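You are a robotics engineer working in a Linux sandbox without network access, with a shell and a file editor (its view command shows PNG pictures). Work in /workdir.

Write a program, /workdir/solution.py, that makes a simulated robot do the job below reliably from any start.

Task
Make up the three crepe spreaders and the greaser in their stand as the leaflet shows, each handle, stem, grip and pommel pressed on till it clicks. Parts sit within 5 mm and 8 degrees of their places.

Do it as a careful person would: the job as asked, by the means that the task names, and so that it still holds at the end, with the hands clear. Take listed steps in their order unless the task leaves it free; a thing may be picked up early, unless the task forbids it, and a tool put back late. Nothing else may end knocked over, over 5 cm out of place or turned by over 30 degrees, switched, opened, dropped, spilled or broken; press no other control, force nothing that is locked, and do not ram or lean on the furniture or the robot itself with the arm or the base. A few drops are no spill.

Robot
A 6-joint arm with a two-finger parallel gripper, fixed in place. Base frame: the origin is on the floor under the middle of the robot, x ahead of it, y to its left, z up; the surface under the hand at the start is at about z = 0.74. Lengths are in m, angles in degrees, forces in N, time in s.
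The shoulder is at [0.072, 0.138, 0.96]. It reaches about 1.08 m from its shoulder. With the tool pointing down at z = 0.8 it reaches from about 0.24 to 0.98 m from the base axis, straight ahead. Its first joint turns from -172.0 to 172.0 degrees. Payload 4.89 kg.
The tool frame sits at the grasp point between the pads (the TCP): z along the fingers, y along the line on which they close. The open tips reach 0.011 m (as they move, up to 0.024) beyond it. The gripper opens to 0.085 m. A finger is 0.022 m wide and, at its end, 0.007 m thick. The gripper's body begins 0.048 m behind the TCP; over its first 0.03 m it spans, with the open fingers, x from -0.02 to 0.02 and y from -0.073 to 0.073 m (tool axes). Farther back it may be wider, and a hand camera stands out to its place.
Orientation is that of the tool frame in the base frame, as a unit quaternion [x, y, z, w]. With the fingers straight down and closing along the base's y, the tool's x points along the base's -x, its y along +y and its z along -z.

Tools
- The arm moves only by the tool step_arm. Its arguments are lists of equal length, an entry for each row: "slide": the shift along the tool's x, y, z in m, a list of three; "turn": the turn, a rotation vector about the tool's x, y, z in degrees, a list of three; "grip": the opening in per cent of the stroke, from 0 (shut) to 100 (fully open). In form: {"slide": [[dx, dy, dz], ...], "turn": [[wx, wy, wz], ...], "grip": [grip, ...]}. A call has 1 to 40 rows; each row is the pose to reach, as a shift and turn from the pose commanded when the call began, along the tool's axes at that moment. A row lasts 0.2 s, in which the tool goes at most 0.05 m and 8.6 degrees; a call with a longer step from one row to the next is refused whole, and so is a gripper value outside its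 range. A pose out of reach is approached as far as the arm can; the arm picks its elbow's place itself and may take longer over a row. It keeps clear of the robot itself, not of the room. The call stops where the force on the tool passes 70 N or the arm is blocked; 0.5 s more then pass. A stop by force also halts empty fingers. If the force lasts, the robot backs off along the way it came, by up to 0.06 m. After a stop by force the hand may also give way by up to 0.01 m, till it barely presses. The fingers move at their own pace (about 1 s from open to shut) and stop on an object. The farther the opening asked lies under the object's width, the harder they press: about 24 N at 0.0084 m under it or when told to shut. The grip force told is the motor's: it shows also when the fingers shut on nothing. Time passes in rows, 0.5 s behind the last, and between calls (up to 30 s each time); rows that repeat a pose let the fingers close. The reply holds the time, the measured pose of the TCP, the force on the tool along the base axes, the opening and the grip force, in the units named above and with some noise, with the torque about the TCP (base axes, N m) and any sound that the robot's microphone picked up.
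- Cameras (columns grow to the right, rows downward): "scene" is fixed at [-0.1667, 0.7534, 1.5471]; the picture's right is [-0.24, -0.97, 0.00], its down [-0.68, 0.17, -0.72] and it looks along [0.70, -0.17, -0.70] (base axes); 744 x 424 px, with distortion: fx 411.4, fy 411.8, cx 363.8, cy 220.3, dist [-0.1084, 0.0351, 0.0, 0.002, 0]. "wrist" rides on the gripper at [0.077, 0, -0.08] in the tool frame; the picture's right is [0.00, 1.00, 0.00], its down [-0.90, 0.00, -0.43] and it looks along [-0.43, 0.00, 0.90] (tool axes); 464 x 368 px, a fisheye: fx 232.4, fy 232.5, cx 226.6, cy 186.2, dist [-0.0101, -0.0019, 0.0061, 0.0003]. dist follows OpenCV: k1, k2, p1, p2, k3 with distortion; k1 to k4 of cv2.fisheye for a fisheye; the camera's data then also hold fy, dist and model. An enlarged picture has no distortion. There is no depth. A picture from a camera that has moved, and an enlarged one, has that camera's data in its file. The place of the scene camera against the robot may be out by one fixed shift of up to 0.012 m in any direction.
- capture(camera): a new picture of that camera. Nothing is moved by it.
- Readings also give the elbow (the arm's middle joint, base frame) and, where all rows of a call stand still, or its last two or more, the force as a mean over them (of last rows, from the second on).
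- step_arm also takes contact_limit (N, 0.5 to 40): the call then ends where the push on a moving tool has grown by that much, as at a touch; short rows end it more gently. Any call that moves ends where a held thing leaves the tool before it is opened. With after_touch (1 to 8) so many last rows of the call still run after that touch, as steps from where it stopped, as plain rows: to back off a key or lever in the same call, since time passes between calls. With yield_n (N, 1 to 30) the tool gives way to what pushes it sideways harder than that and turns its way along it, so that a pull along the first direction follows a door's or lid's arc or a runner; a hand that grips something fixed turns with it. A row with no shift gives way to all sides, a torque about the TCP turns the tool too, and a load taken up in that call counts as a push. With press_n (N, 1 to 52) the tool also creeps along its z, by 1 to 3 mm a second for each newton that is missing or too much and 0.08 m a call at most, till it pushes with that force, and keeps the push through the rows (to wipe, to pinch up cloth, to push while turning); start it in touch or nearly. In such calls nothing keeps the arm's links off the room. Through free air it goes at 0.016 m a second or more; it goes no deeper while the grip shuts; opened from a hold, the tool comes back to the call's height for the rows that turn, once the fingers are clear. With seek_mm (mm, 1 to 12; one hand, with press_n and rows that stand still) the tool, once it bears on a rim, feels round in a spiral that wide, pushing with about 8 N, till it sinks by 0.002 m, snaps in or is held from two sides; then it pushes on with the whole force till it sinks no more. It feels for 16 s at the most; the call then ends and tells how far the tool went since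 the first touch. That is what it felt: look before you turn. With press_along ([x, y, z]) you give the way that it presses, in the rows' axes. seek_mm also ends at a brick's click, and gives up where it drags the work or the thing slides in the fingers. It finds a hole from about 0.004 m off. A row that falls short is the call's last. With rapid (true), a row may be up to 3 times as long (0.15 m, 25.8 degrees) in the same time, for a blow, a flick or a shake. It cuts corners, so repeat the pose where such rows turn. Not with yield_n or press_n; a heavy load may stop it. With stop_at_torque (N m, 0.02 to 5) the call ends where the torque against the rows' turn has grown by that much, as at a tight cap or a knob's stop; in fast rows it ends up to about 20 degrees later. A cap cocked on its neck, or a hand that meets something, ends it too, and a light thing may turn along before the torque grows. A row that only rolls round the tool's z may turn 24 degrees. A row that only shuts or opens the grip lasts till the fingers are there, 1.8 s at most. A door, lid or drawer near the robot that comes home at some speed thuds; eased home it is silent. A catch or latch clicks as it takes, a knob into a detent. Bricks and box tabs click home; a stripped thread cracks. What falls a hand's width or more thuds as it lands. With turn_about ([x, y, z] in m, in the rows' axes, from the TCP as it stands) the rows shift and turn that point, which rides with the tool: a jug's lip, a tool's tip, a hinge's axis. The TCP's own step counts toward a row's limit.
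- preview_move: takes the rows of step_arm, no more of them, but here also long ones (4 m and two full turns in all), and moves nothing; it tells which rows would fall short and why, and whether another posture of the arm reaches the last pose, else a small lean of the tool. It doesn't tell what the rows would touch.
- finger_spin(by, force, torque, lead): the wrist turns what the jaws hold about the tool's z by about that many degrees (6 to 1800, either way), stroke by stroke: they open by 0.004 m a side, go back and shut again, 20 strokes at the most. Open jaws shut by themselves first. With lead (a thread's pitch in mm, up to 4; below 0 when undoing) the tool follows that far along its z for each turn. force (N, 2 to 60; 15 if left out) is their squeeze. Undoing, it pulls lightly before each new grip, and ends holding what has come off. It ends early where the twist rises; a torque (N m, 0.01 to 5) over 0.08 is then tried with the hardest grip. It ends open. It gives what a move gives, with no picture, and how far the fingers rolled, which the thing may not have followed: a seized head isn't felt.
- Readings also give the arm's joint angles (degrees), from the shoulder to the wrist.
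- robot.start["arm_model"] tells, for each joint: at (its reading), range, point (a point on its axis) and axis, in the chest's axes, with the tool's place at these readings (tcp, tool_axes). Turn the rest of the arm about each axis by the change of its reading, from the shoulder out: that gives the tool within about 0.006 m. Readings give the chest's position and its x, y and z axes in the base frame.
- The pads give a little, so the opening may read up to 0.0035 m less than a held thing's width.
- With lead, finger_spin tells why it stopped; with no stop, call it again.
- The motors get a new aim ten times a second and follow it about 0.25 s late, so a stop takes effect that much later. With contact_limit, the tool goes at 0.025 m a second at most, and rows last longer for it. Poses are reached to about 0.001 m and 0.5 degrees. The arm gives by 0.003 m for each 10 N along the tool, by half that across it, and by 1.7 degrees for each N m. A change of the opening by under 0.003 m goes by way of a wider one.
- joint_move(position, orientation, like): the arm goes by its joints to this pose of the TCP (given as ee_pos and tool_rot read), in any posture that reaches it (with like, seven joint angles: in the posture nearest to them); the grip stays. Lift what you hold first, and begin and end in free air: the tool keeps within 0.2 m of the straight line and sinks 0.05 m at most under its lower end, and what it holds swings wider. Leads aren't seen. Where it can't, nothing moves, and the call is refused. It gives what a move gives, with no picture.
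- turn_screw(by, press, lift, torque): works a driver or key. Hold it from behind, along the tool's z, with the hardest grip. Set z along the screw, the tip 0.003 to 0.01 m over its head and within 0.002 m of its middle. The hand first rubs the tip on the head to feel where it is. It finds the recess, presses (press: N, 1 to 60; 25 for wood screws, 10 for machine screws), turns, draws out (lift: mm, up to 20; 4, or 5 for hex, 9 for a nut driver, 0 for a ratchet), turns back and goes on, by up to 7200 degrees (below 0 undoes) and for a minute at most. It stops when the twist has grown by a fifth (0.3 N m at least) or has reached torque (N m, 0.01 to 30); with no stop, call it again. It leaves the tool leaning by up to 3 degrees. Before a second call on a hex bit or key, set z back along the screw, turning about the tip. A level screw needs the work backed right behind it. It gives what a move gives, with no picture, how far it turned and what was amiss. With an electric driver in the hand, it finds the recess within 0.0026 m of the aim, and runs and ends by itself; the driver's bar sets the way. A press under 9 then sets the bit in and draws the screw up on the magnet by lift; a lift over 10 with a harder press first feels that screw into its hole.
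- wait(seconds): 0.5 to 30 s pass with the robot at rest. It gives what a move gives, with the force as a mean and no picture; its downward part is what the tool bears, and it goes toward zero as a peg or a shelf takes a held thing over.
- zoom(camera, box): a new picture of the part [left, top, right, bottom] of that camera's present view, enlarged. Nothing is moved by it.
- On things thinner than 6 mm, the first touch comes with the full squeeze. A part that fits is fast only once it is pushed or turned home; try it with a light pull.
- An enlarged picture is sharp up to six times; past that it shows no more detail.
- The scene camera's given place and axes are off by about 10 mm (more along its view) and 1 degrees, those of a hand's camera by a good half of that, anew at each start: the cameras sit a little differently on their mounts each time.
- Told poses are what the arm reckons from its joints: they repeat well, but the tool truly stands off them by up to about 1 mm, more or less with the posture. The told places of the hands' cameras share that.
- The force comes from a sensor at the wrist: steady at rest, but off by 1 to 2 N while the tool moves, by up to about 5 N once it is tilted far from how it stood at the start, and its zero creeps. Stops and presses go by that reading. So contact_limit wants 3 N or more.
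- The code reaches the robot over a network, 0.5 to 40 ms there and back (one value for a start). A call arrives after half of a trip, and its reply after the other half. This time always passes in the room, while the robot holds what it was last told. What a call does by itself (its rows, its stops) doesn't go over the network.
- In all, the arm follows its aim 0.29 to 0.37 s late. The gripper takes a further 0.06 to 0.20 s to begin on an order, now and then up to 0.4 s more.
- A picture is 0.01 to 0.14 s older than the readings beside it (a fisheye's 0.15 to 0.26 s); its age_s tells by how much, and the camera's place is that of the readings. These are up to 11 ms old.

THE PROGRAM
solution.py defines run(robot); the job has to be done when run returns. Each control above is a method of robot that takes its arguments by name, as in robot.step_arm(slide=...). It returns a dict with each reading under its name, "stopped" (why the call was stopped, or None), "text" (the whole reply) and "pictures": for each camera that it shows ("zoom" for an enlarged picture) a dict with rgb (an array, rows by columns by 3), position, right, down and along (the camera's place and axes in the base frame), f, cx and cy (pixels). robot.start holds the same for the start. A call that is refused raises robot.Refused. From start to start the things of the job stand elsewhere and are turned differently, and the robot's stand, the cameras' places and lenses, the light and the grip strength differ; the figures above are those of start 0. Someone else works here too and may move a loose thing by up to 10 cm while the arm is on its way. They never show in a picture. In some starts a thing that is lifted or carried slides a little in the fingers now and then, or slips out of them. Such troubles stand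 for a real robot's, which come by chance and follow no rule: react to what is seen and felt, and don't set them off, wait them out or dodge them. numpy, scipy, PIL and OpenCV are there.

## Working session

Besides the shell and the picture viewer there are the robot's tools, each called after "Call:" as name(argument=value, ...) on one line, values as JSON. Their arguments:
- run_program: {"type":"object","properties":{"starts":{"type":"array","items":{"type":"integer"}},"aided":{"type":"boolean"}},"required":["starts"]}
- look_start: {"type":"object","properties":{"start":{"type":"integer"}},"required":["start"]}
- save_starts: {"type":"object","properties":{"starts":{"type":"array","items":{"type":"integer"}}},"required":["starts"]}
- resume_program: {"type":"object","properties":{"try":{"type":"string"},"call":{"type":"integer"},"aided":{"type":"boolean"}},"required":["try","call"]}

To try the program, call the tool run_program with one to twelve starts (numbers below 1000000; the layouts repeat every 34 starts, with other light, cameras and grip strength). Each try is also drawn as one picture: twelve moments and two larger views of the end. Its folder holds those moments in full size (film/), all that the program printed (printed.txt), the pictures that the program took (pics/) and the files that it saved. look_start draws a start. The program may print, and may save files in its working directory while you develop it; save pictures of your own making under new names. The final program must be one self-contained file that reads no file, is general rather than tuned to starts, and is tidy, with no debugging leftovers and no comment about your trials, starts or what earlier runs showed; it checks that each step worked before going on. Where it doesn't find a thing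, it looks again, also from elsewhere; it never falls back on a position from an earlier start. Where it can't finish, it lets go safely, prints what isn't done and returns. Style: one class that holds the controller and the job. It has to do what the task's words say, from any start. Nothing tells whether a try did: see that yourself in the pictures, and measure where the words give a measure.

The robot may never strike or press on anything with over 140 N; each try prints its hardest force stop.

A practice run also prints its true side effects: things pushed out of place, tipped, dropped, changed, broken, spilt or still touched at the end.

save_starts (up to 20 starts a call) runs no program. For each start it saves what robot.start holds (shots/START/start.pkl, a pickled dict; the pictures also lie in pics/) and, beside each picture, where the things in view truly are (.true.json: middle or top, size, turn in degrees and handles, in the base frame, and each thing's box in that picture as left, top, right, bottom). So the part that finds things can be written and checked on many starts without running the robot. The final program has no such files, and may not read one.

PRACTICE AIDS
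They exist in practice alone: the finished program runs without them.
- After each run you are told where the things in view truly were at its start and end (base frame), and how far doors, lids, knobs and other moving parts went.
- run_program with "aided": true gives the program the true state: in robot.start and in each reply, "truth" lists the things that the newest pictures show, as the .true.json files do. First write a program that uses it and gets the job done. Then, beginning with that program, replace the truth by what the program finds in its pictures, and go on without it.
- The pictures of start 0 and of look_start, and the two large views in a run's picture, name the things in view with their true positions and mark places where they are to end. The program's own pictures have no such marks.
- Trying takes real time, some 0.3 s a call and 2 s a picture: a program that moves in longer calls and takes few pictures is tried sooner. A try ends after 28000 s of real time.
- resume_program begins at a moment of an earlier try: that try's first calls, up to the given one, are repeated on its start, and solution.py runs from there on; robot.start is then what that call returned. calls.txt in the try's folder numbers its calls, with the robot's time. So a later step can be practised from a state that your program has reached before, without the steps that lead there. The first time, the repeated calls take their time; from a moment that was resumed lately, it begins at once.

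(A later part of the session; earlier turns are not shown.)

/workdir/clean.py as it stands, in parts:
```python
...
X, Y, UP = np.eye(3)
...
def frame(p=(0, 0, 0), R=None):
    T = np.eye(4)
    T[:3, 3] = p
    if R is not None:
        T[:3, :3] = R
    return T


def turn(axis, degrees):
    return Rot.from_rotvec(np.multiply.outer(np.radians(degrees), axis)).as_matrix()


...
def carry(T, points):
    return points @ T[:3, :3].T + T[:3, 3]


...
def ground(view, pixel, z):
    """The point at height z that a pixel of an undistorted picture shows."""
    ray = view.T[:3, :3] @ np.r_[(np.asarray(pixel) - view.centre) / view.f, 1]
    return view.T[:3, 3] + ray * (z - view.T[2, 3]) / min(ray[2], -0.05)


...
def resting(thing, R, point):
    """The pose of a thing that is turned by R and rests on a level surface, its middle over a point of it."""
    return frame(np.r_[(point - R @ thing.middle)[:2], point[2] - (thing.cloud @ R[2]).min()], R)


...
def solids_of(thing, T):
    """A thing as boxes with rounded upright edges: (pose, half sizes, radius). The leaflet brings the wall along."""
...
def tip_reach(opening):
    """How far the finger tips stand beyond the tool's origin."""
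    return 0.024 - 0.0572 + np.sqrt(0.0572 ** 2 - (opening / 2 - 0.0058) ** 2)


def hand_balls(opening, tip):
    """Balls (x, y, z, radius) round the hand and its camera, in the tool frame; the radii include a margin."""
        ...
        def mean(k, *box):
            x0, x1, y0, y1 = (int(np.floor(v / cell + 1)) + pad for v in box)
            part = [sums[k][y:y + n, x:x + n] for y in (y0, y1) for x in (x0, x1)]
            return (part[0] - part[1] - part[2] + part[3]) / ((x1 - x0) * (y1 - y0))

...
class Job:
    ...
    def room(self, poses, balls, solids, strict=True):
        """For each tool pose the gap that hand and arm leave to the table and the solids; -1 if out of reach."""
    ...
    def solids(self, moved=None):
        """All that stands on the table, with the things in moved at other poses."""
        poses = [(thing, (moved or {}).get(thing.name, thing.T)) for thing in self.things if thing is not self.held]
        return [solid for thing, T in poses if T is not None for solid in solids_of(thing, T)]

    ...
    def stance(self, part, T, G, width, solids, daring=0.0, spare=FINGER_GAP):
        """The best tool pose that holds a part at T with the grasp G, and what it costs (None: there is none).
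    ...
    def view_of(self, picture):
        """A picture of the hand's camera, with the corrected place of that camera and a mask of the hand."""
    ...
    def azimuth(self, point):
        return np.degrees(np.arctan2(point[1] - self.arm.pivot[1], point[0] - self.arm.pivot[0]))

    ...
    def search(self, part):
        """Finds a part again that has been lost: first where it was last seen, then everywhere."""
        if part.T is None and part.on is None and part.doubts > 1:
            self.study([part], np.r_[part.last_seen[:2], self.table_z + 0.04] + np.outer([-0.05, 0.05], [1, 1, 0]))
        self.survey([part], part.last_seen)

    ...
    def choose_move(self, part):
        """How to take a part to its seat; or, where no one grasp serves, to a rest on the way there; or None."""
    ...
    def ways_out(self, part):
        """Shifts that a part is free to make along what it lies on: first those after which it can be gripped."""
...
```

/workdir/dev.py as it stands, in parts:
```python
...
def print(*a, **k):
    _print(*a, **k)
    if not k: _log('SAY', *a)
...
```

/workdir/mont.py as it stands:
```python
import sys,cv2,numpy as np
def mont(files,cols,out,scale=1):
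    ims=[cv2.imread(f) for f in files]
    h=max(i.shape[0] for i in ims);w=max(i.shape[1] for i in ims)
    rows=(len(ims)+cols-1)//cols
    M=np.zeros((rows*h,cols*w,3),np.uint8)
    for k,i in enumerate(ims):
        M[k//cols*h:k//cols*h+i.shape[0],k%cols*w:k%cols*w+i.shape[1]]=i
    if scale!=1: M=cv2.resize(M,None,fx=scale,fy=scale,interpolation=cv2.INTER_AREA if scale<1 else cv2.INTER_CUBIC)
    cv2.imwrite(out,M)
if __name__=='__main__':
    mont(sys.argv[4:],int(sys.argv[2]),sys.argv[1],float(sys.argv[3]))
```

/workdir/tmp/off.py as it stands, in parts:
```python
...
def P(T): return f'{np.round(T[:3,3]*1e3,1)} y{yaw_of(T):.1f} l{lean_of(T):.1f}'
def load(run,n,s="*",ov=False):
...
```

View /workdir/runs/030_start1207/film.png

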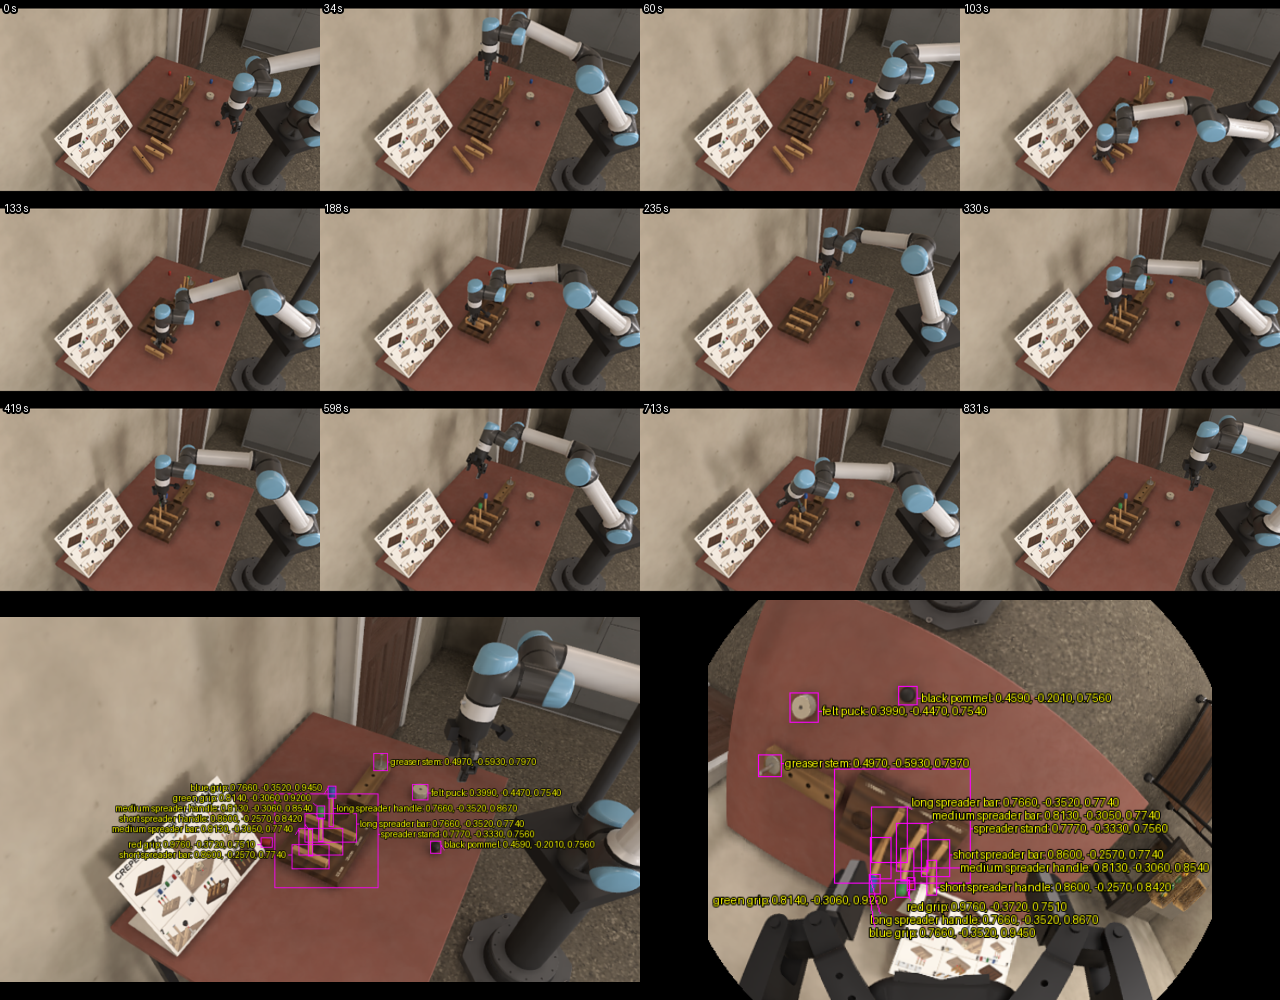

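View /workdir/runs/030_start1214/film.png

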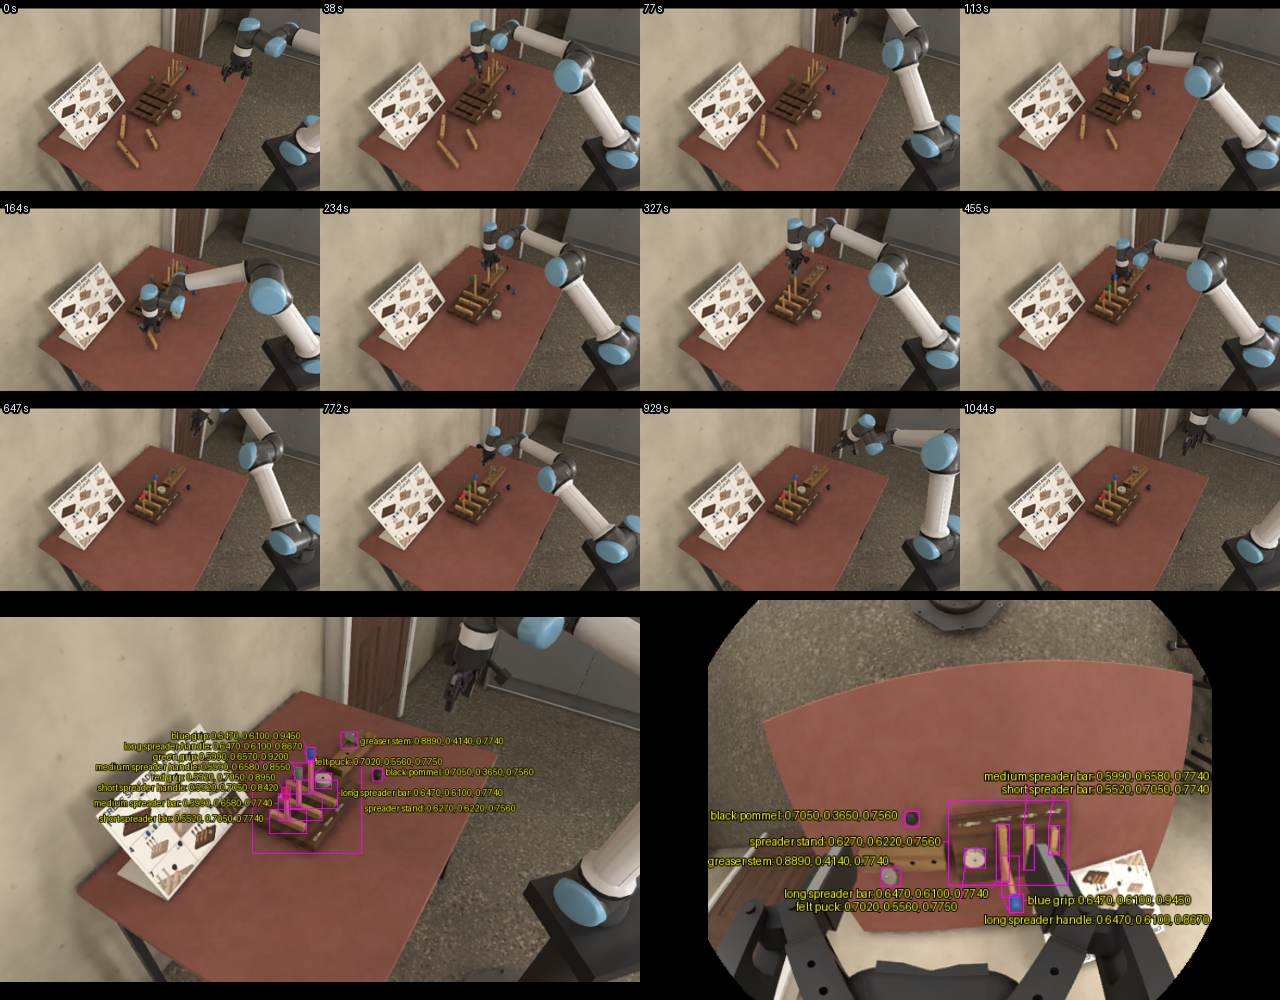

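```bash
cd /workdir; for s in 1207 1214; do echo == $s; tail -n 130 runs/030_start$s/calls.txt | awk '{printf "%s:%s:%s ", $1,$2,substr($4,1,4)}'; echo; done; cat tmp/off.py tmp/st.py
```

```text
== 1207
211:364.5:step 212:366.6:step 213:366.7:zoom 214:374.7:step 215:374.8:zoom 216:374.8:zoom 217:376.3:step 218:377.8:step 219:378.9:step 220:380.0:step 221:381.1:step 222:387.1:step 223:388.4:step 224:390.3:step 225:397.4:step 226:397.4:zoom 227:397.7:zoom 228:400.8:step 229:401.9:step 230:403.4:step 231:405.5:step 232:405.6:zoom 233:416.1:step 234:419.2:step 235:419.3:zoom 236:419.3:zoom 237:420.5:step 238:421.9:step 239:423.0:step 240:424.1:step 241:425.2:step 242:431.2:step 243:432.5:step 244:434.6:step 245:441.7:step 246:441.8:zoom 247:442.0:zoom 248:443.2:step 249:445.9:step 250:447.2:step 251:449.4:step 252:449.4:zoom 253:457.1:step 254:463.8:step 255:463.9:zoom 256:470.6:step 257:470.7:zoom 258:477.9:step 259:477.9:zoom 260:487.5:step 261:487.5:zoom 262:493.1:step 263:493.2:zoom 264:498.3:step 265:498.4:zoom 266:503.8:step 267:503.8:zoom 268:519.8:step 269:519.9:zoom 270:525.0:step 271:525.0:zoom 272:530.4:step 273:530.5:zoom 274:546.1:step 275:546.2:zoom 276:551.3:step 277:551.4:zoom 278:556.7:step 279:556.8:zoom 280:572.2:step 281:572.2:zoom 282:577.4:step 283:577.4:zoom 284:582.8:step 285:582.8:zoom 286:598.5:step 287:598.5:zoom 288:603.7:step 289:603.7:zoom 290:609.1:step 291:609.1:zoom 292:624.6:step 293:624.7:zoom 294:629.8:step 295:629.9:zoom 296:635.2:step 297:635.3:zoom 298:650.9:step 299:650.9:zoom 300:656.1:step 301:656.1:zoom 302:661.5:step 303:661.5:zoom 304:676.8:step 305:676.8:zoom 306:682.0:step 307:682.0:zoom 308:687.4:step 309:687.4:zoom 310:702.9:step 311:702.9:zoom 312:708.1:step 313:708.1:zoom 314:713.5:step 315:713.5:zoom 316:729.2:step 317:729.2:zoom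 318:734.4:step 319:734.4:zoom 320:739.8:step 321:739.8:zoom 322:755.2:step 323:755.3:zoom 324:760.4:step 325:760.5:zoom 326:765.8:step 327:765.8:zoom 328:781.3:step 329:781.4:zoom 330:786.5:step 331:786.6:zoom 332:791.9:step 333:792.0:zoom 334:806.9:step 335:806.9:zoom 336:812.1:step 337:812.1:zoom 338:817.5:step 339:817.5:zoom 340:831.0:step 
== 1214
239:442.7:step 240:444.6:step 241:445.7:step 242:446.8:step 243:447.9:step 244:451.7:step 245:452.9:step 246:455.0:step 247:455.0:zoom 248:455.1:zoom 249:458.8:step 250:458.8:zoom 251:458.9:zoom 252:460.1:step 253:462.8:step 254:464.5:step 255:466.6:step 256:466.6:zoom 257:469.2:step 258:476.4:step 259:476.4:zoom 260:483.1:step 261:483.1:zoom 262:490.0:step 263:490.0:zoom 264:502.6:step 265:505.3:step 266:508.8:step 267:511.3:step 268:513.1:step 269:521.9:step 270:526.2:step 271:526.2:zoom 272:532.9:step 273:532.9:zoom 274:539.9:step 275:539.9:zoom 276:559.4:step 277:562.3:step 278:565.9:step 279:568.4:step 280:570.3:step 281:579.1:step 282:580.8:step 283:580.8:zoom 284:587.5:step 285:587.5:zoom 286:594.4:step 287:594.4:zoom 288:612.4:step 289:615.3:step 290:615.3:zoom 291:622.0:step 292:622.0:zoom 293:629.0:step 294:629.0:zoom 295:646.7:step 296:649.8:step 297:649.8:zoom 298:656.5:step 299:656.5:zoom 300:663.4:step 301:663.5:zoom 302:681.5:step 303:684.4:step 304:684.4:zoom 305:691.2:step 306:691.2:zoom 307:698.1:step 308:698.1:zoom 309:715.8:step 310:718.6:step 311:722.1:step 312:724.6:step 313:726.5:step 314:735.4:step 315:737.0:step 316:737.0:zoom 317:743.8:step 318:743.8:zoom 319:750.7:step 320:750.7:zoom 321:772.4:step 322:775.3:step 323:778.8:step 324:781.3:step 325:783.2:step 326:792.0:step 327:799.5:step 328:799.5:zoom 329:806.2:step 330:806.2:zoom 331:813.1:step 332:813.1:zoom 333:837.3:step 334:840.4:step 335:840.4:zoom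 336:847.1:step 337:847.1:zoom 338:854.1:step 339:854.1:zoom 340:878.2:step 341:881.1:step 342:881.1:zoom 343:887.9:step 344:887.9:zoom 345:894.8:step 346:894.8:zoom 347:919.8:step 348:922.7:step 349:922.7:zoom 350:929.4:step 351:929.4:zoom 352:936.3:step 353:936.3:zoom 354:962.4:step 355:965.3:step 356:965.3:zoom 357:972.0:step 358:972.0:zoom 359:979.0:step 360:979.0:zoom 361:1003.5:step 362:1006.4:step 363:1006.4:zoom 364:1013.1:step 365:1013.1:zoom 366:1020.1:step 367:1020.1:zoom 368:1044.3:step 
import pickle,json,time,sys,glob
exec(open('/workdir/clean.py').read())
np.set_printoptions(precision=2,suppress=True,linewidth=200)
def P(T): return f'{np.round(T[:3,3]*1e3,1)} y{yaw_of(T):.1f} l{lean_of(T):.1f}'
def load(run,n,s="*",ov=False):
    d=pickle.load(open(glob.glob(f'/workdir/runs/{run:03d}_start{s}/v/{n:03d}.pkl')[0],'rb'))
    j=Job(NS(start=pickle.load(open('/workdir/shots/0/start.pkl','rb'))))
    j.T,j.width,j.mount,j.table,j.table_z,j.hold=d['T'],d['width'],d['mount'],d['table'],d['table_z'],d['hold']
    j.by={t.name:t for t in j.things}; j.held=j.by.get(d['held']); j.unexplored=[]; j.opening=j.width; j.span=d.get('span') or (j.held and j.held.width); j.truth=d.get('truth')
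    for k,(T,on,home) in d['things'].items(): t=j.by[k]; t.T,t.on,t.home=T,j.by.get(on),home
    j.lens=np.linalg.inv(d['T'])@place_of(d['picture'])
    if ov:
        for f in sorted(glob.glob(glob.glob(f'/workdir/runs/{run:03d}_start{s}')[0]+'/v/*.pkl'))[9:45]:
            e=pickle.load(open(f,'rb'))
            if e['picture']['f']<420 and e['held'] is None and not any(t[2] for t in e['things'].values()):
                w=j.view_of(e['picture']); j.overviews.append((w,colour_map(w,'table')))
    return j,j.view_of(d['picture'])
def draw(v,thing,T,covers=(),floor=-np.inf,reach=0.002,scale=2):
    im=cv2.resize(v.rgb.astype(np.uint8)[...,::-1],None,fx=scale,fy=scale,interpolation=cv2.INTER_CUBIC)
    e=edges(v,thing,T,reach,v.hand|paint(v,covers,3),floor)
    for u in project(v,e.points): cv2.circle(im,tuple(int(x) for x in (u+0.5)*scale),1,(0,255,0),-1)
    for u in e.at[e.good]: cv2.circle(im,tuple(int(x) for x in (u+0.5)*scale),1,(0,0,255),-1)
    return im
exec(open('/workdir/tmp/off.py').read())
def restudy(run,s,n,verbose=True):
    d=pickle.load(open(glob.glob(f'/workdir/runs/{run:03d}_start{s}/v/study{n:03d}.pk')[0],'rb'))
    if len(d['views'])<3: return None
    views=[]
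    for k in d['views']:
        j,v=load(run,k,s); views.append(v)
    parts=[j.by[p] for p in d['parts']]
    pts=d['points']
    if verbose:
        ex=j.examine
        def ex2(view,thing,T,*a,**k):
            r=ex(view,thing,T,*a,**k); print(f'   {P(T)} mid {carry(T,thing.middle)*1e3} share {r.share:.2f}/{r.count} fill {r.fill:.2f} shown {r.shown:.2f}'); return r
        if verbose>1: j.examine=ex2
    j.recognise(parts,views,pts.mean(0),np.ptp(pts[:,:2],axis=0).max()/2)
    return j,views,parts,pts
if __name__=='__main__':
    ims=[]
    for n in (162,191,214):
        j,views,parts,pts=restudy(27,20,n,1)
        p=parts[0]; print(n,p.T)
        sights=[(view, j.strange(view, p.colour), j.accounted(view)) for view in views]
        ms=match_solid(sights,p,pts.mean(0),np.ptp(pts[:,:2],axis=0).max()/2,j.table_z)
        for T in ms:
            _,T=j.settled(p,T)
            r=fit([(view, j.hiders(view, p, T)) for view in views], p, T, [0.005]*3+[15]*3, 0.004, j.floor_of(p,T))
            looks=[j.examine(v,p,j.settled(p,r.T)[1],0.0015) for v in views]
            print('  ',P(T),'->',P(r.T),carry(r.T,p.middle)*1e3,f'{r.share:.2f}',[(round(l.share,2),l.count,round(l.fill,2)) for l in looks])
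        row=[]
        for v,s in zip(views,sights):
            row+= [cv2.resize(draw(v,p,ms[0],scale=1),(220,220)),cv2.resize(cv2.cvtColor((s[1]*255).astype(np.uint8),8),(220,220))]
        ims.append(np.hstack(row))
    cv2.imwrite('/workdir/tmp/m.png',np.vstack(ims))
```

```bash
cd /workdir && python mont.py tmp/m.png 4 0.75 runs/030_start1207/pics/{252,255,257,259,261,263,265,267}_zoom.png runs/030_start1214/pics/{256,259,261,263}_zoom.png; ls runs/030_start1214/pics | sed -n 140,160p | tr '\n' ' '
```

```text
210_zoom.png 221_zoom.json 221_zoom.png 222_zoom.json 222_zoom.png 228_zoom.json 228_zoom.png 230_zoom.json 230_zoom.png 231_zoom.json 231_zoom.png 243_zoom.json 243_zoom.png 244_zoom.json 244_zoom.png 251_zoom.json 251_zoom.png 255_zoom.json 255_zoom.png 256_zoom.json 256_zoom.png [ WARN:0@0.026] global loadsave.cpp:275 findDecoder imread_('runs/030_start1207/pics/255_zoom.png'): can't open/read file: check file path/integrity
[ WARN:0@0.026] global loadsave.cpp:275 findDecoder imread_('runs/030_start1207/pics/257_zoom.png'): can't open/read file: check file path/integrity
[ WARN:0@0.026] global loadsave.cpp:275 findDecoder imread_('runs/030_start1207/pics/259_zoom.png'): can't open/read file: check file path/integrity
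[ WARN:0@0.026] global loadsave.cpp:275 findDecoder imread_('runs/030_start1207/pics/261_zoom.png'): can't open/read file: check file path/integrity
[ WARN:0@0.026] global loadsave.cpp:275 findDecoder imread_('runs/030_start1207/pics/263_zoom.png'): can't open/read file: check file path/integrity
[ WARN:0@0.036] global loadsave.cpp:275 findDecoder imread_('runs/030_start1207/pics/267_zoom.png'): can't open/read file: check file path/integrity
[ WARN:0@0.046] global loadsave.cpp:275 findDecoder imread_('runs/030_start1214/pics/259_zoom.png'): can't open/read file: check file path/integrity
[ WARN:0@0.046] global loadsave.cpp:275 findDecoder imread_('runs/030_start1214/pics/261_zoom.png'): can't open/read file: check file path/integrity
[ WARN:0@0.046] global loadsave.cpp:275 findDecoder imread_('runs/030_start1214/pics/263_zoom.png'): can't open/read file: check file path/integrity
Traceback (most recent call last):
  File "/workdir/mont.py", line 12, in <module>
    mont(sys.argv[4:],int(sys.argv[2]),sys.argv[1],float(sys.argv[3]))
    ~~~~^^^^^^^^^^^^^^^^^^^^^^^^^^^^^^^^^^^^^^^^^^^^^^^^^^^^^^^^^^^^^^
  File "/workdir/mont.py", line 4, in mont
    h=max(i.shape[0] for i in ims);w=max(i.shape[1] for i in ims)
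  File "/workdir/mont.py", line 4, in <genexpr>
    h=max(i.shape[0] for i in ims);w=max(i.shape[1] for i in ims)
          ^^^^^^^
AttributeError: 'NoneType' object has no attribute 'shape'
```

View /workdir/tmp/m.png

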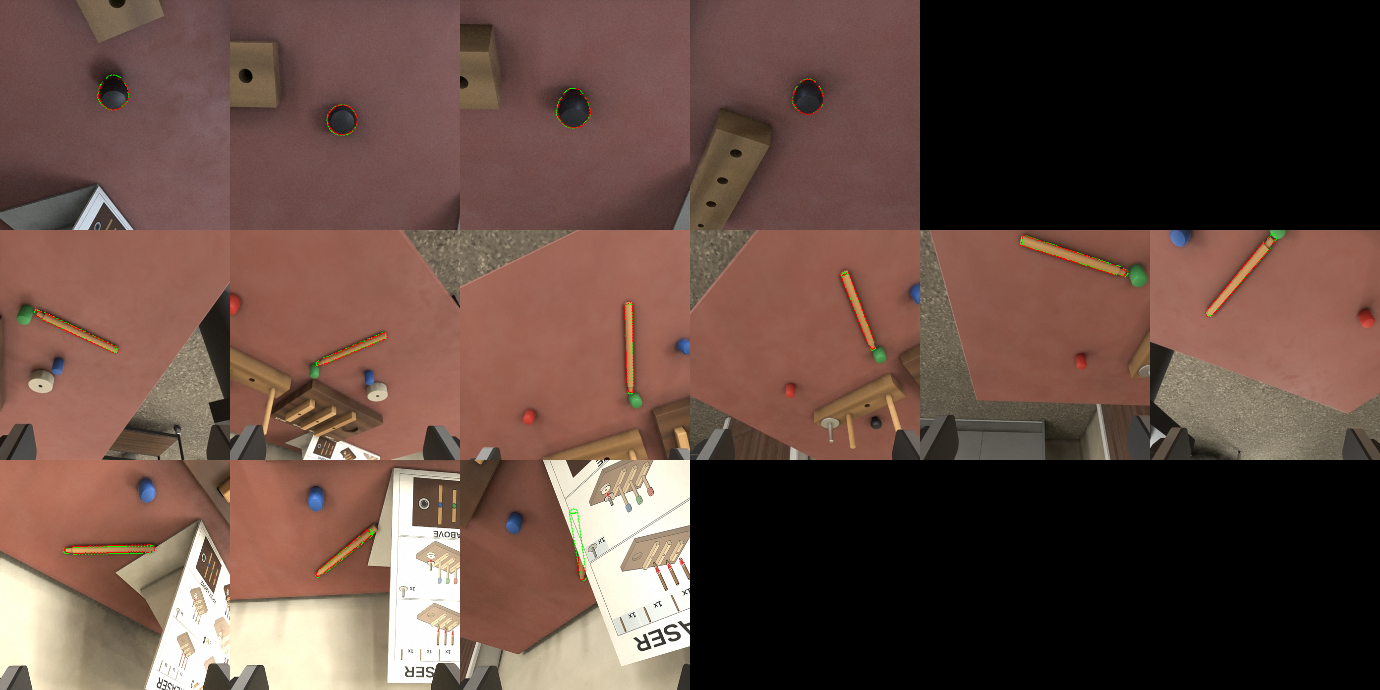

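```bash
cd /workdir && ls runs/030_start1207/pics/*.png | tail -22 | xargs -n1 basename | tr '\n' ' '; echo; ls runs/030_start1214/pics/*.png | tail -22 | xargs -n1 basename | tr '\n' ' '; python mont.py tmp/m.png 4 0.75 $(ls runs/030_start1207/pics/*.png | tail -4) $(ls runs/030_start1214/pics/*.png | tail -4)
```

```text
343_zoom.png 345_zoom.png 347_zoom.png 349_zoom.png 352_zoom.png 354_zoom.png 356_zoom.png 358_zoom.png 360_zoom.png 363_zoom.png 365_zoom.png 367_zoom.png 369_zoom.png 372_zoom.png 374_zoom.png 376_zoom.png 378_zoom.png 380_zoom.png 382_zoom.png 385_zoom.png 387_zoom.png 389_zoom.png 
354_zoom.png 363_zoom.png 365_zoom.png 367_zoom.png 376_zoom.png 378_zoom.png 381_zoom.png 384_zoom.png 386_zoom.png 388_zoom.png 392_zoom.png 394_zoom.png 396_zoom.png 399_zoom.png 402_zoom.png 404_zoom.png 407_zoom.png 409_zoom.png 412_zoom.png 415_zoom.png 417_zoom.png 419_zoom.png 
```

View /workdir/tmp/m.png

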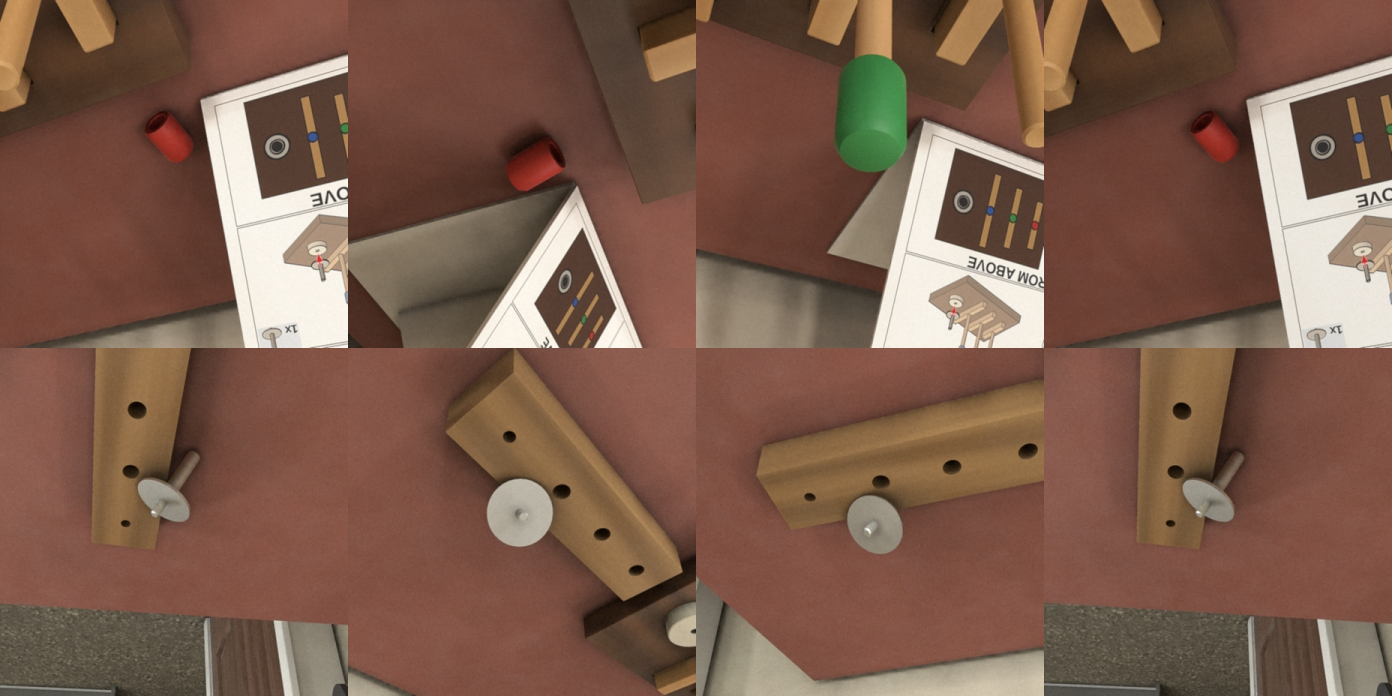

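```bash
cd /workdir && ls tmp/*.py | tr '\n' ' '; ls -d runs/*/v | wc -l; ls runs/028_start119/v/*.pkl | tail -1;  ls runs/026_start58/v/*.pkl | tail -1; du -sh runs; df -h . | tail -1; cat runs/030_start1207/pics/389_zoom.json; for f in tmp/mc*.py tmp/hard*.py; do [ -f $f ] && echo "## $f" && cat $f; done
```

```text
tmp/ba0.py tmp/ba1.py tmp/cases.py tmp/clean_old.py tmp/clean_st.py tmp/col.py tmp/cover.py tmp/direct.py tmp/e1.py tmp/e2.py tmp/e23.py tmp/e23b.py tmp/e24.py tmp/e24b.py tmp/e24c.py tmp/e24d.py tmp/e3.py tmp/e4.py tmp/e5.py tmp/e6.py tmp/e84.py tmp/ed.py tmp/face.py tmp/face2.py tmp/feas.py tmp/final_v22.py tmp/final_v24.py tmp/flip.py tmp/g.py tmp/gb.py tmp/gh.py tmp/heights.py tmp/leaf.py tmp/off.py tmp/off_st.py tmp/pk.py tmp/plan_test.py tmp/presses.py tmp/prof.py tmp/r20.py tmp/reg.py tmp/replay.py tmp/sd.py tmp/sf.py tmp/slips.py tmp/st.py tmp/st2.py tmp/st3.py tmp/stats.py tmp/t.py tmp/t1.py tmp/t2.py tmp/t_scene.py tmp/trk.py tmp/trk2.py 116
runs/028_start119/v/120.pkl
runs/026_start58/v/138.pkl
15G	runs
/dev/vda        252G   17G   65G  21% /
{"position": [0.8707, -0.1222, 1.102], "right": [0.9211, 0.3894, 0.0028], "down": [0.2301, -0.55, 0.8028], "along": [0.3141, -0.7388, -0.5962], "f": 797.5, "cx": 232.0, "cy": 395.9, "age_s": 0.174}
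```

```bash
cd /workdir && cat tmp/cover.py; echo ------; cat tmp/cases.py | head -60; echo -----; cat tmp/slips.py | head -40; echo ----; cat tmp/replay.py | head -60
```

```text
exec(open('/workdir/tmp/off.py').read())
name,seed,count=sys.argv[1],int(sys.argv[2]),int(sys.argv[3]); where=sys.argv[4] if len(sys.argv)>4 else 'stand'
rng=np.random.default_rng(seed)
jobs={}
def job(s):
    if s not in jobs:
        n=len(glob.glob(f'/workdir/runs/019_start{s}/v/*.pkl')); j,v=load(19,n,s,True)
        first=load(19,33,s)[0]
        jobs[s]=(j,{p.name:(p.T,p.on) for p in j.parts},{p.name:(p.T,p.on and j.by[p.on.name]) for p in first.parts})
    return jobs[s]
def stage(s,name):
    j,end,first=job(s); part=j.by[name]; k=[p.name for p in j.parts].index(name)
    for i,p in enumerate(j.parts):
        p.T,p.on=(end if i<k else first)[p.name]; p.home=i<k
        if i>k and p.T is not None and p.on is not None and p.on is not j.rack: p.T,p.on=None,None
    part.T=part.on=None
    return j,part
def scatter(j,part):
    while True:
        R=turn(UP,rng.uniform(0,360))@part.rests[rng.choice(len(part.rests))]
        if where=='stand':
            p=carry(j.stand.T,np.array([rng.uniform(-.14,.14),rng.uniform(-.1,.1),STAND_TOP]))
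        else:
            p=j.stand.T[:3,3]+np.r_[rng.uniform(-.35,.35,2),0]
            if j.open_table(p,0.03)<0.3 or np.linalg.norm((p-j.arm.pivot)[:2])<0.3: continue
        T=resting(part,R,p); pts=carry(T,part.cloud); pts=np.r_[pts,(pts+pts.mean(0))/2]
        if gap_to([s for s in j.solids()],(pts+UP*0.001)[None],0)[0]>0: return T
class Done(Exception): pass
def dry(j):
    j.moves=[]
    def travel(goal,opening=None):
        if j.route(goal,opening) is None: return False
        j.moves.append(goal); return True
    j.travel=travel; j.slide=lambda goal,*a,**k:(j.moves.append(goal),True)[1]
tally={}
for c in range(count):
    s=int(rng.integers(70,80)); j,part=stage(s,name); T=part.T=scatter(j,part); dry(j); t0=time.time(); story=[]
    for step in range(4):
        plan,rest=j.choose_move(part)
        if plan and plan.daring<=0.002 and j.travel(raised(plan.pick,HOVER),plan.opening): story.append('ok' if step==0 else 'ok-after'); break
        was=part.T; j.moves=[]
        if j.shove(part):
            d=(j.moves[2][:3,3]-j.moves[1][:3,3]); d*=1-0.012/np.linalg.norm(d); part.T=frame(d)@was; story.append(f'shove{np.linalg.norm(d)*100:.0f}')
            if (abs(carry(np.linalg.inv(j.stand.T)@part.T,part.middle)[:2])>[.15,.11]).any(): part.T=resting(part,part.T[:3,:3],np.r_[carry(part.T,part.middle)[:2],j.table_z])
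        else: story.append('daring' if plan else 'NONE'); break
    tally[story[-1]]=tally.get(story[-1],0)+1
    if story!=['ok']: print(s,(carry(np.linalg.inv(j.stand.T)@T,part.middle)*1e3).round(),'up',T[2,:3].round(1),story,f'{time.time()-t0:.0f}s',flush=True)
print(name,where,tally)
------
exec(open('/workdir/tmp/off.py').read())
import re
cases=[]
for run in (11,12,13):
  for dd in sorted(glob.glob(f'runs/{run:03d}_start*')):
    s=int(dd.split('start')[1]); log=open(dd+('/log.txt' if run>11 else '/printed.txt')).read()
    best={}
    for m in re.finditer(r' v(\d+) fit ([a-z ]+) (\d\.\d\d)/(\d+) \[([^\]]*)\] y(\S+) l(\S+) .*?(?:err\[([^\]]*)\])?$',log,re.M):
        n,name=int(m[1]),m[2]
        if name in('leaflet','stand') or n<11 or not m[8]: continue
        err=np.array([float(x) for x in m[8].split()])
        if np.linalg.norm(err)>3.5 or float(m[7])>1.0: continue
        if (n,name) in best and best[n,name]['share']>float(m[3]): continue
        best[n,name]=dict(run=run,s=s,n=n,name=name,share=float(m[3]),count=int(m[4]),T=frame(np.array([float(x) for x in m[5].split()])/1e3,turn(UP,float(m[6]))),err=err)
    for c in best.values():
        try: d=pickle.load(open(f'{dd}/v/{c["n"]:03d}.pkl','rb'))
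        except Exception: continue
        c['state']='held' if d['held']==c['name'] else (d['things'][c['name']][1] or 'table')
        cases.append(c)
pickle.dump(cases,open('tmp/cases.pkl','wb'))
import collections
g=collections.defaultdict(list)
for c in cases: g[c['name'].split()[-1],c['state'].split()[-1]].append(c['share'])
for k,v in sorted(g.items()): print(k,len(v),np.percentile(v,[0,5,25,50]))
-----
import glob,re,sys
for f in sorted(glob.glob('/workdir/runs/*_start*/log.txt')):
    L=[l for l in open(f) if l.startswith('[')]
    for i,l in enumerate(L):
        if 'SAY The' in l and 'slipped' in l and not any('DEV DROP' in x for x in L[max(0,i-6):i]):
            name=re.search('The (.*) slipped',l)[1]
            pk=next((x for x in L[i::-1] if 'choose_move' in x),'')
            last=next((x for x in L[i::-1] if re.search(r'\] (pick|gauge_hold|choose_move|press)',x)),'')
            land=next((x for x in L[i:] if 'LET GO '+name in x or ('STUDY' in x and 'none' not in x)),'')
            print(f[14:25],l.split()[0],name,'|',last.split()[0],last.split()[2],'| pick',(re.search(r'pick (\[.*?\])',pk) or [0,'?'])[1],'| land',land.split(name)[-1].strip()[:42])
----
import sys
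exec(open('/workdir/tmp/off.py').read().replace("'/workdir/clean.py'",repr(sys.argv[1])))
import collections
cases=pickle.load(open('tmp/cases.pkl','rb'))
cases=[c for c in cases if not(c['s']==2 and c['name']=='black pommel' and c['n']>95) and not (c['share']<0.55 and c['state']=='held')]
if len(sys.argv)>2: cases=[c for c in cases if any(k in c['name'] for k in sys.argv[2:])]
g=collections.defaultdict(list); res=[]
for i,c in enumerate(cases):
    rng=np.random.default_rng(c['s']*1000+c['n'])
    j,v=load(c['run'],c['n'],c['s']); t=j.by[c['name']]
    truth=c['T'][:3,3]+np.array(j.by[c['name']].middle)*[0,0,1]-c['err']/1e3
    if c['state']=='held':
        j.look=lambda *a:v; out=[]
        f0=fit
        def fit(*a,**k): r=f0(*a,**k); out.append(r); return r
        j.gauge_hold(); fit=f0; r=max(out,key=lambda r:r.share); r.fill=0
    else:
        if c['state']=='table' and t.kind in('handle','stem'): t.on=j.rack; c['state']='rack0'
        if t.kind=='rack':
            for p in j.parts:
                if p.on is t: p.T=None
        T=frame(np.r_[rng.normal(0,0.0007,2),0])@c['T']
        if t.on is None: r=j.examine(v,t,frame(np.r_[rng.normal(0,0.0015,2),0])@c['T'],0.005)
        elif t.on is j.rack: r=j.examine(v,t,T,0.002,lean=3)
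        else: r=j.examine(v,t,T,0.002)
    err=np.linalg.norm((carry(r.T,t.middle)-truth)[:2])*1e3
    g[t.kind,c['state'].split()[-1]].append((r.share,r.fill,err)); res.append((c['run'],c['s'],c['n'],c['name'],c['state'],r.share,r.fill,err))
for k,v in sorted(g.items()):
    v=np.array(v); print(f'{k[0]:7}{k[1]:7}',len(v),'share',np.percentile(v[:,0],[0,5,50]),'fill',np.percentile(v[:,1],[0,5,50]),'err',np.percentile(v[:,2],[50,90,100]))
pickle.dump(res,open('tmp/res_'+sys.argv[1].split('/')[-1][:-3]+'.pkl','wb'))
```

```bash
cd /workdir && cat > tmp/c1207.py <<'E'
exec(open('/workdir/tmp/off.py').read())
def world1207():
    j,v=load(28,120,119,True); first=load(28,33,119)[0]
    for n in ('felt puck','greaser stem','black pommel'):
        p=j.by[n]; q=first.by[n]; p.T,p.on,p.home=q.T,q.on and j.by[q.on.name],False
    p=j.by['red grip']; p.on=None; p.home=False
    return j,p
def view_from(j,f):
    d=json.load(open(f+'.json')); d['rgb']=cv2.imread(f+'.png')[...,::-1]
    j.table=None; return j.view_of(d)
if __name__=='__main__':
    j,p=world1207(); p.T=None; T0=j.T
    views=[view_from(j,f'runs/030_start1207/pics/{n}_zoom') for n in (385,387,389)]
    v=views[2]
    print('leaflet',P(j.leaflet.T),'stand',P(j.stand.T),'pivot',j.arm.pivot, j.arm)
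    # axis by eye: from the mouth to the closed end
    a,b=ground(v,[(1207-1044)/0.75,122/0.75],0.751),ground(v,[(1224-1044)/0.75,153/0.75],0.751)
    print(a,b,np.degrees(np.arctan2(*(b-a)[1::-1])), j.azimuth(a))
    print('in leaflet frame',carry(np.linalg.inv(j.leaflet.T),np.array([0.976,-0.372,0.751])),'stand frame',carry(np.linalg.inv(j.stand.T),np.array([0.976,-0.372,0.751])))
E
python tmp/c1207.py
```

```text
leaflet [1193.  -266.3  740. ] y-137.5 l0.0 stand [ 776.6 -332.8  739.2] y-134.8 l0.2 pivot [0.06 0.   0.96] namespace(pivot=array([0.06, 0.  , 0.96]), upper=np.float64(0.42502586931639397), fore=np.float64(0.3920018059560701), upper_side=np.float64(0.13798172), fore_side=np.float64(0.0070281399999999996), wrist_side=np.float64(0.13400908), wrist=0.1, tool=np.float64(0.24200014084500057), roll=169.0)
[ 0.97 -0.37  0.75] [ 0.99 -0.39  0.75] -43.69954648620051 -21.97591251608965
in leaflet frame [ 0.23 -0.07  0.01] stand frame [-0.11  0.17  0.01]
```

```bash
cd /workdir && cat > tmp/a1.py <<'E'
__name__='x'
exec(open('/workdir/tmp/c1207.py').read())
j,p=world1207()
p.T=resting(p,turn(UP,-44)@turn(Y,90),np.array([0.976,-0.372,j.table_z]))
t=time.time(); print(j.choose_move(p),time.time()-t)
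print('ways',len(j.ways_out(p)))
mid=carry(p.T,p.middle)
others=j.solids({p.name:None})
S=j.solids()
for name,sol in (('none',[]),('no leaflet',[s for t in j.things if t.kind!='leaflet' for s in solids_of(t,t.T)]),('leaflet only',solids_of(j.leaflet,j.leaflet.T)),('all',S)):
    best=[]
    for g in p.grasps:
        pose,c=j.stance(p,p.T,g.G,g.width,sol,0.006,0.008)
        if pose is not None: best.append((round(c+g.cost,1),g.width,round(np.degrees(np.arccos(-pose[2,2])))))
    print(name,len(best),sorted(best)[:5])
# free search: any orientation with shut finger tips 2 cm over the part
rng=np.random.default_rng(0)
R=Rot.random(40000,random_state=1).as_matrix(); R=R[R[:,2,2]<-0.35]
for w,off in ((0,[0,0,0.014]),(0.045,[0,0,0.004])):
    poses=np.stack([frame(mid+off,r)@frame([0,0,-tip_reach(w)]) for r in R])
    g=j.room(poses,hand_balls(w,tip_reach(w)),others)
    ok=np.argsort(-g)[:12]
    print(w,(g>0).sum(),len(g))
    for k in ok: z=poses[k,:3,2]; print('  gap %.1f tilt %.0f towards %.0f  y heading %.0f slant %.2f'%(g[k]*1e3,np.degrees(np.arccos(-z[2])),np.degrees(np.arctan2(z[1],z[0])),np.degrees(np.arctan2(poses[k,1,1],poses[k,0,1])),poses[k,2,1]))
E
python tmp/a1.py
```

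```text
(None, None) 1.5362861156463623
ways 24
none 25 [(np.float64(13.4), 0.023, 23), (np.float64(14.0), 0.023, 30), (np.float64(14.1), 0.023, 23), (np.float64(14.1), 0.023, 23), (np.float64(14.5), 0.023, 30)]
no leaflet 0 []
leaflet only 0 []
all 0 []
0 116 12851
  gap 13.0 tilt 60 towards 44  y heading -64 slant -0.46
  gap 12.5 tilt 63 towards 41  y heading -56 slant -0.23
  gap 12.5 tilt 53 towards 40  y heading -92 slant -0.67
  gap 12.3 tilt 51 towards 35  y heading -98 slant -0.65
  gap 12.2 tilt 52 towards 38  y heading -144 slant -0.79
  gap 12.1 tilt 56 towards 40  y heading -69 slant -0.43
  gap 11.8 tilt 50 towards 43  y heading 30 slant 0.76
  gap 11.8 tilt 53 towards 37  y heading -157 slant -0.79
  gap 11.7 tilt 58 towards 38  y heading -58 slant -0.16
  gap 11.7 tilt 53 towards 35  y heading 22 slant 0.79
  gap 11.7 tilt 51 towards 36  y heading 30 slant 0.78
  gap 11.2 tilt 49 towards 40  y heading -103 slant -0.68
0.045 3 12851
  gap 2.2 tilt 51 towards 34  y heading -62 slant -0.13
  gap 1.4 tilt 47 towards 40  y heading -60 slant -0.19
  gap 0.3 tilt 48 towards 42  y heading 133 slant -0.03
  gap -0.1 tilt 48 towards 38  y heading 122 slant 0.11
  gap -0.2 tilt 58 towards 38  y heading -58 slant -0.16
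  gap -0.8 tilt 65 towards 43  y heading -52 slant -0.19
  gap -1.3 tilt 63 towards 41  y heading -56 slant -0.23
  gap -1.5 tilt 55 towards 33  y heading -69 slant -0.27
  gap -2.0 tilt 54 towards 28  y heading -67 slant -0.11
  gap -2.0 tilt 49 towards 41  y heading 136 slant -0.10
  gap -2.3 tilt 54 towards 33  y heading -61 slant -0.08
  gap -2.3 tilt 45 towards 39  y heading -56 slant -0.08
```

```bash
cd /workdir && cat > tmp/mkworlds.py <<'E'
exec(open('/workdir/tmp/off.py').read())
import re,os
W={}
for dd in sorted(glob.glob('runs/0[12]*_start*'),reverse=True):
    run,s=int(dd[5:8]),int(dd.split('start')[1])
    if s%34 in W or not os.path.exists(dd+'/log.txt') or run<14: continue
    if 'are made up' not in open(dd+'/printed.txt').read(): continue
    fs=sorted(glob.glob(dd+'/v/*.pkl'))
    try:
        j,v=load(run,len(fs),s,True)
        first=None
        for f in fs[10:60]:
            d=pickle.load(open(f,'rb'))
            if all(t[0] is not None for t in d['things'].values()): first=d['things']; break
        if first is None or any(t[2] for t in first.values()) or len(j.overviews)<3: continue
    except Exception as e: print(dd,e); continue
    W[s%34]=dict(run=run,s=s,first=first,end={t.name:(t.T,t.on and t.on.name,t.home) for t in j.things},table_z=j.table_z,mount=j.mount,
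        over=[(NS(T=w.T,f=w.f,centre=w.centre,dist=None),top) for w,top in j.overviews])
    print(s%34,dd,len(j.overviews),flush=True)
pickle.dump(W,open('tmp/worlds.pkl','wb')); print(sorted(W))
E
python tmp/mkworlds.py | tail -3
python - <<'E'
import glob,re,numpy as np,collections
g=collections.defaultdict(list)
for f in sorted(glob.glob('/workdir/runs/0[12]*_start*/log.txt')):
    L=[l for l in open(f) if l.startswith('[')]
    for i,l in enumerate(L):
        if 'DEV DROP' in l:
            m=re.search(r'\]\s+\[([^\]]*)\]',l); p=np.array([float(x) for x in m[1].split()])
            nm=next((re.search(r'forget ([a-z]+ [a-z]+)',x) for x in L[i:i+4] if 'forget' in x),None)
            if not nm: continue
            land=next((x for x in L[i:] if 'STUDY' in x and nm[1] in x and 'none' not in x),None)
            if land:
                q=np.array([float(x) for x in re.search(nm[1]+r' \[([^\]]*)\]',land)[1].split()])
                g[nm[1].split()[1]].append((np.linalg.norm((q-p)[:2]),q[2]))
            else: g[nm[1].split()[1]].append((999,0))
for k,v in g.items():
    v=np.array(v); print(k,len(v),np.percentile(v[:,0],[25,50,75,90,97]).round(), 'high',(v[:,1]>775).mean().round(2))
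E
```

```text
13 runs/020_start81 9
2 runs/019_start70 9
[0, 1, 2, 3, 4, 5, 6, 7, 8, 9, 10, 11, 12, 13, 14, 15, 16, 17, 18, 19, 20, 21, 22, 23, 24, 25, 26]
grip 24 [  3.  22.  46.  65. 154.] high 0.33
stem 10 [  7.  19.  81. 279. 783.] high 0.8
bar 56 [ 2. 24. 42. 53. 80.] high 0.5
handle 43 [ 31.  70.  89. 217. 999.] high 0.56
puck 13 [ 2. 24. 45. 56. 75.] high 0.31
pommel 12 [ 36.  53. 112. 148. 169.] high 0.17
```

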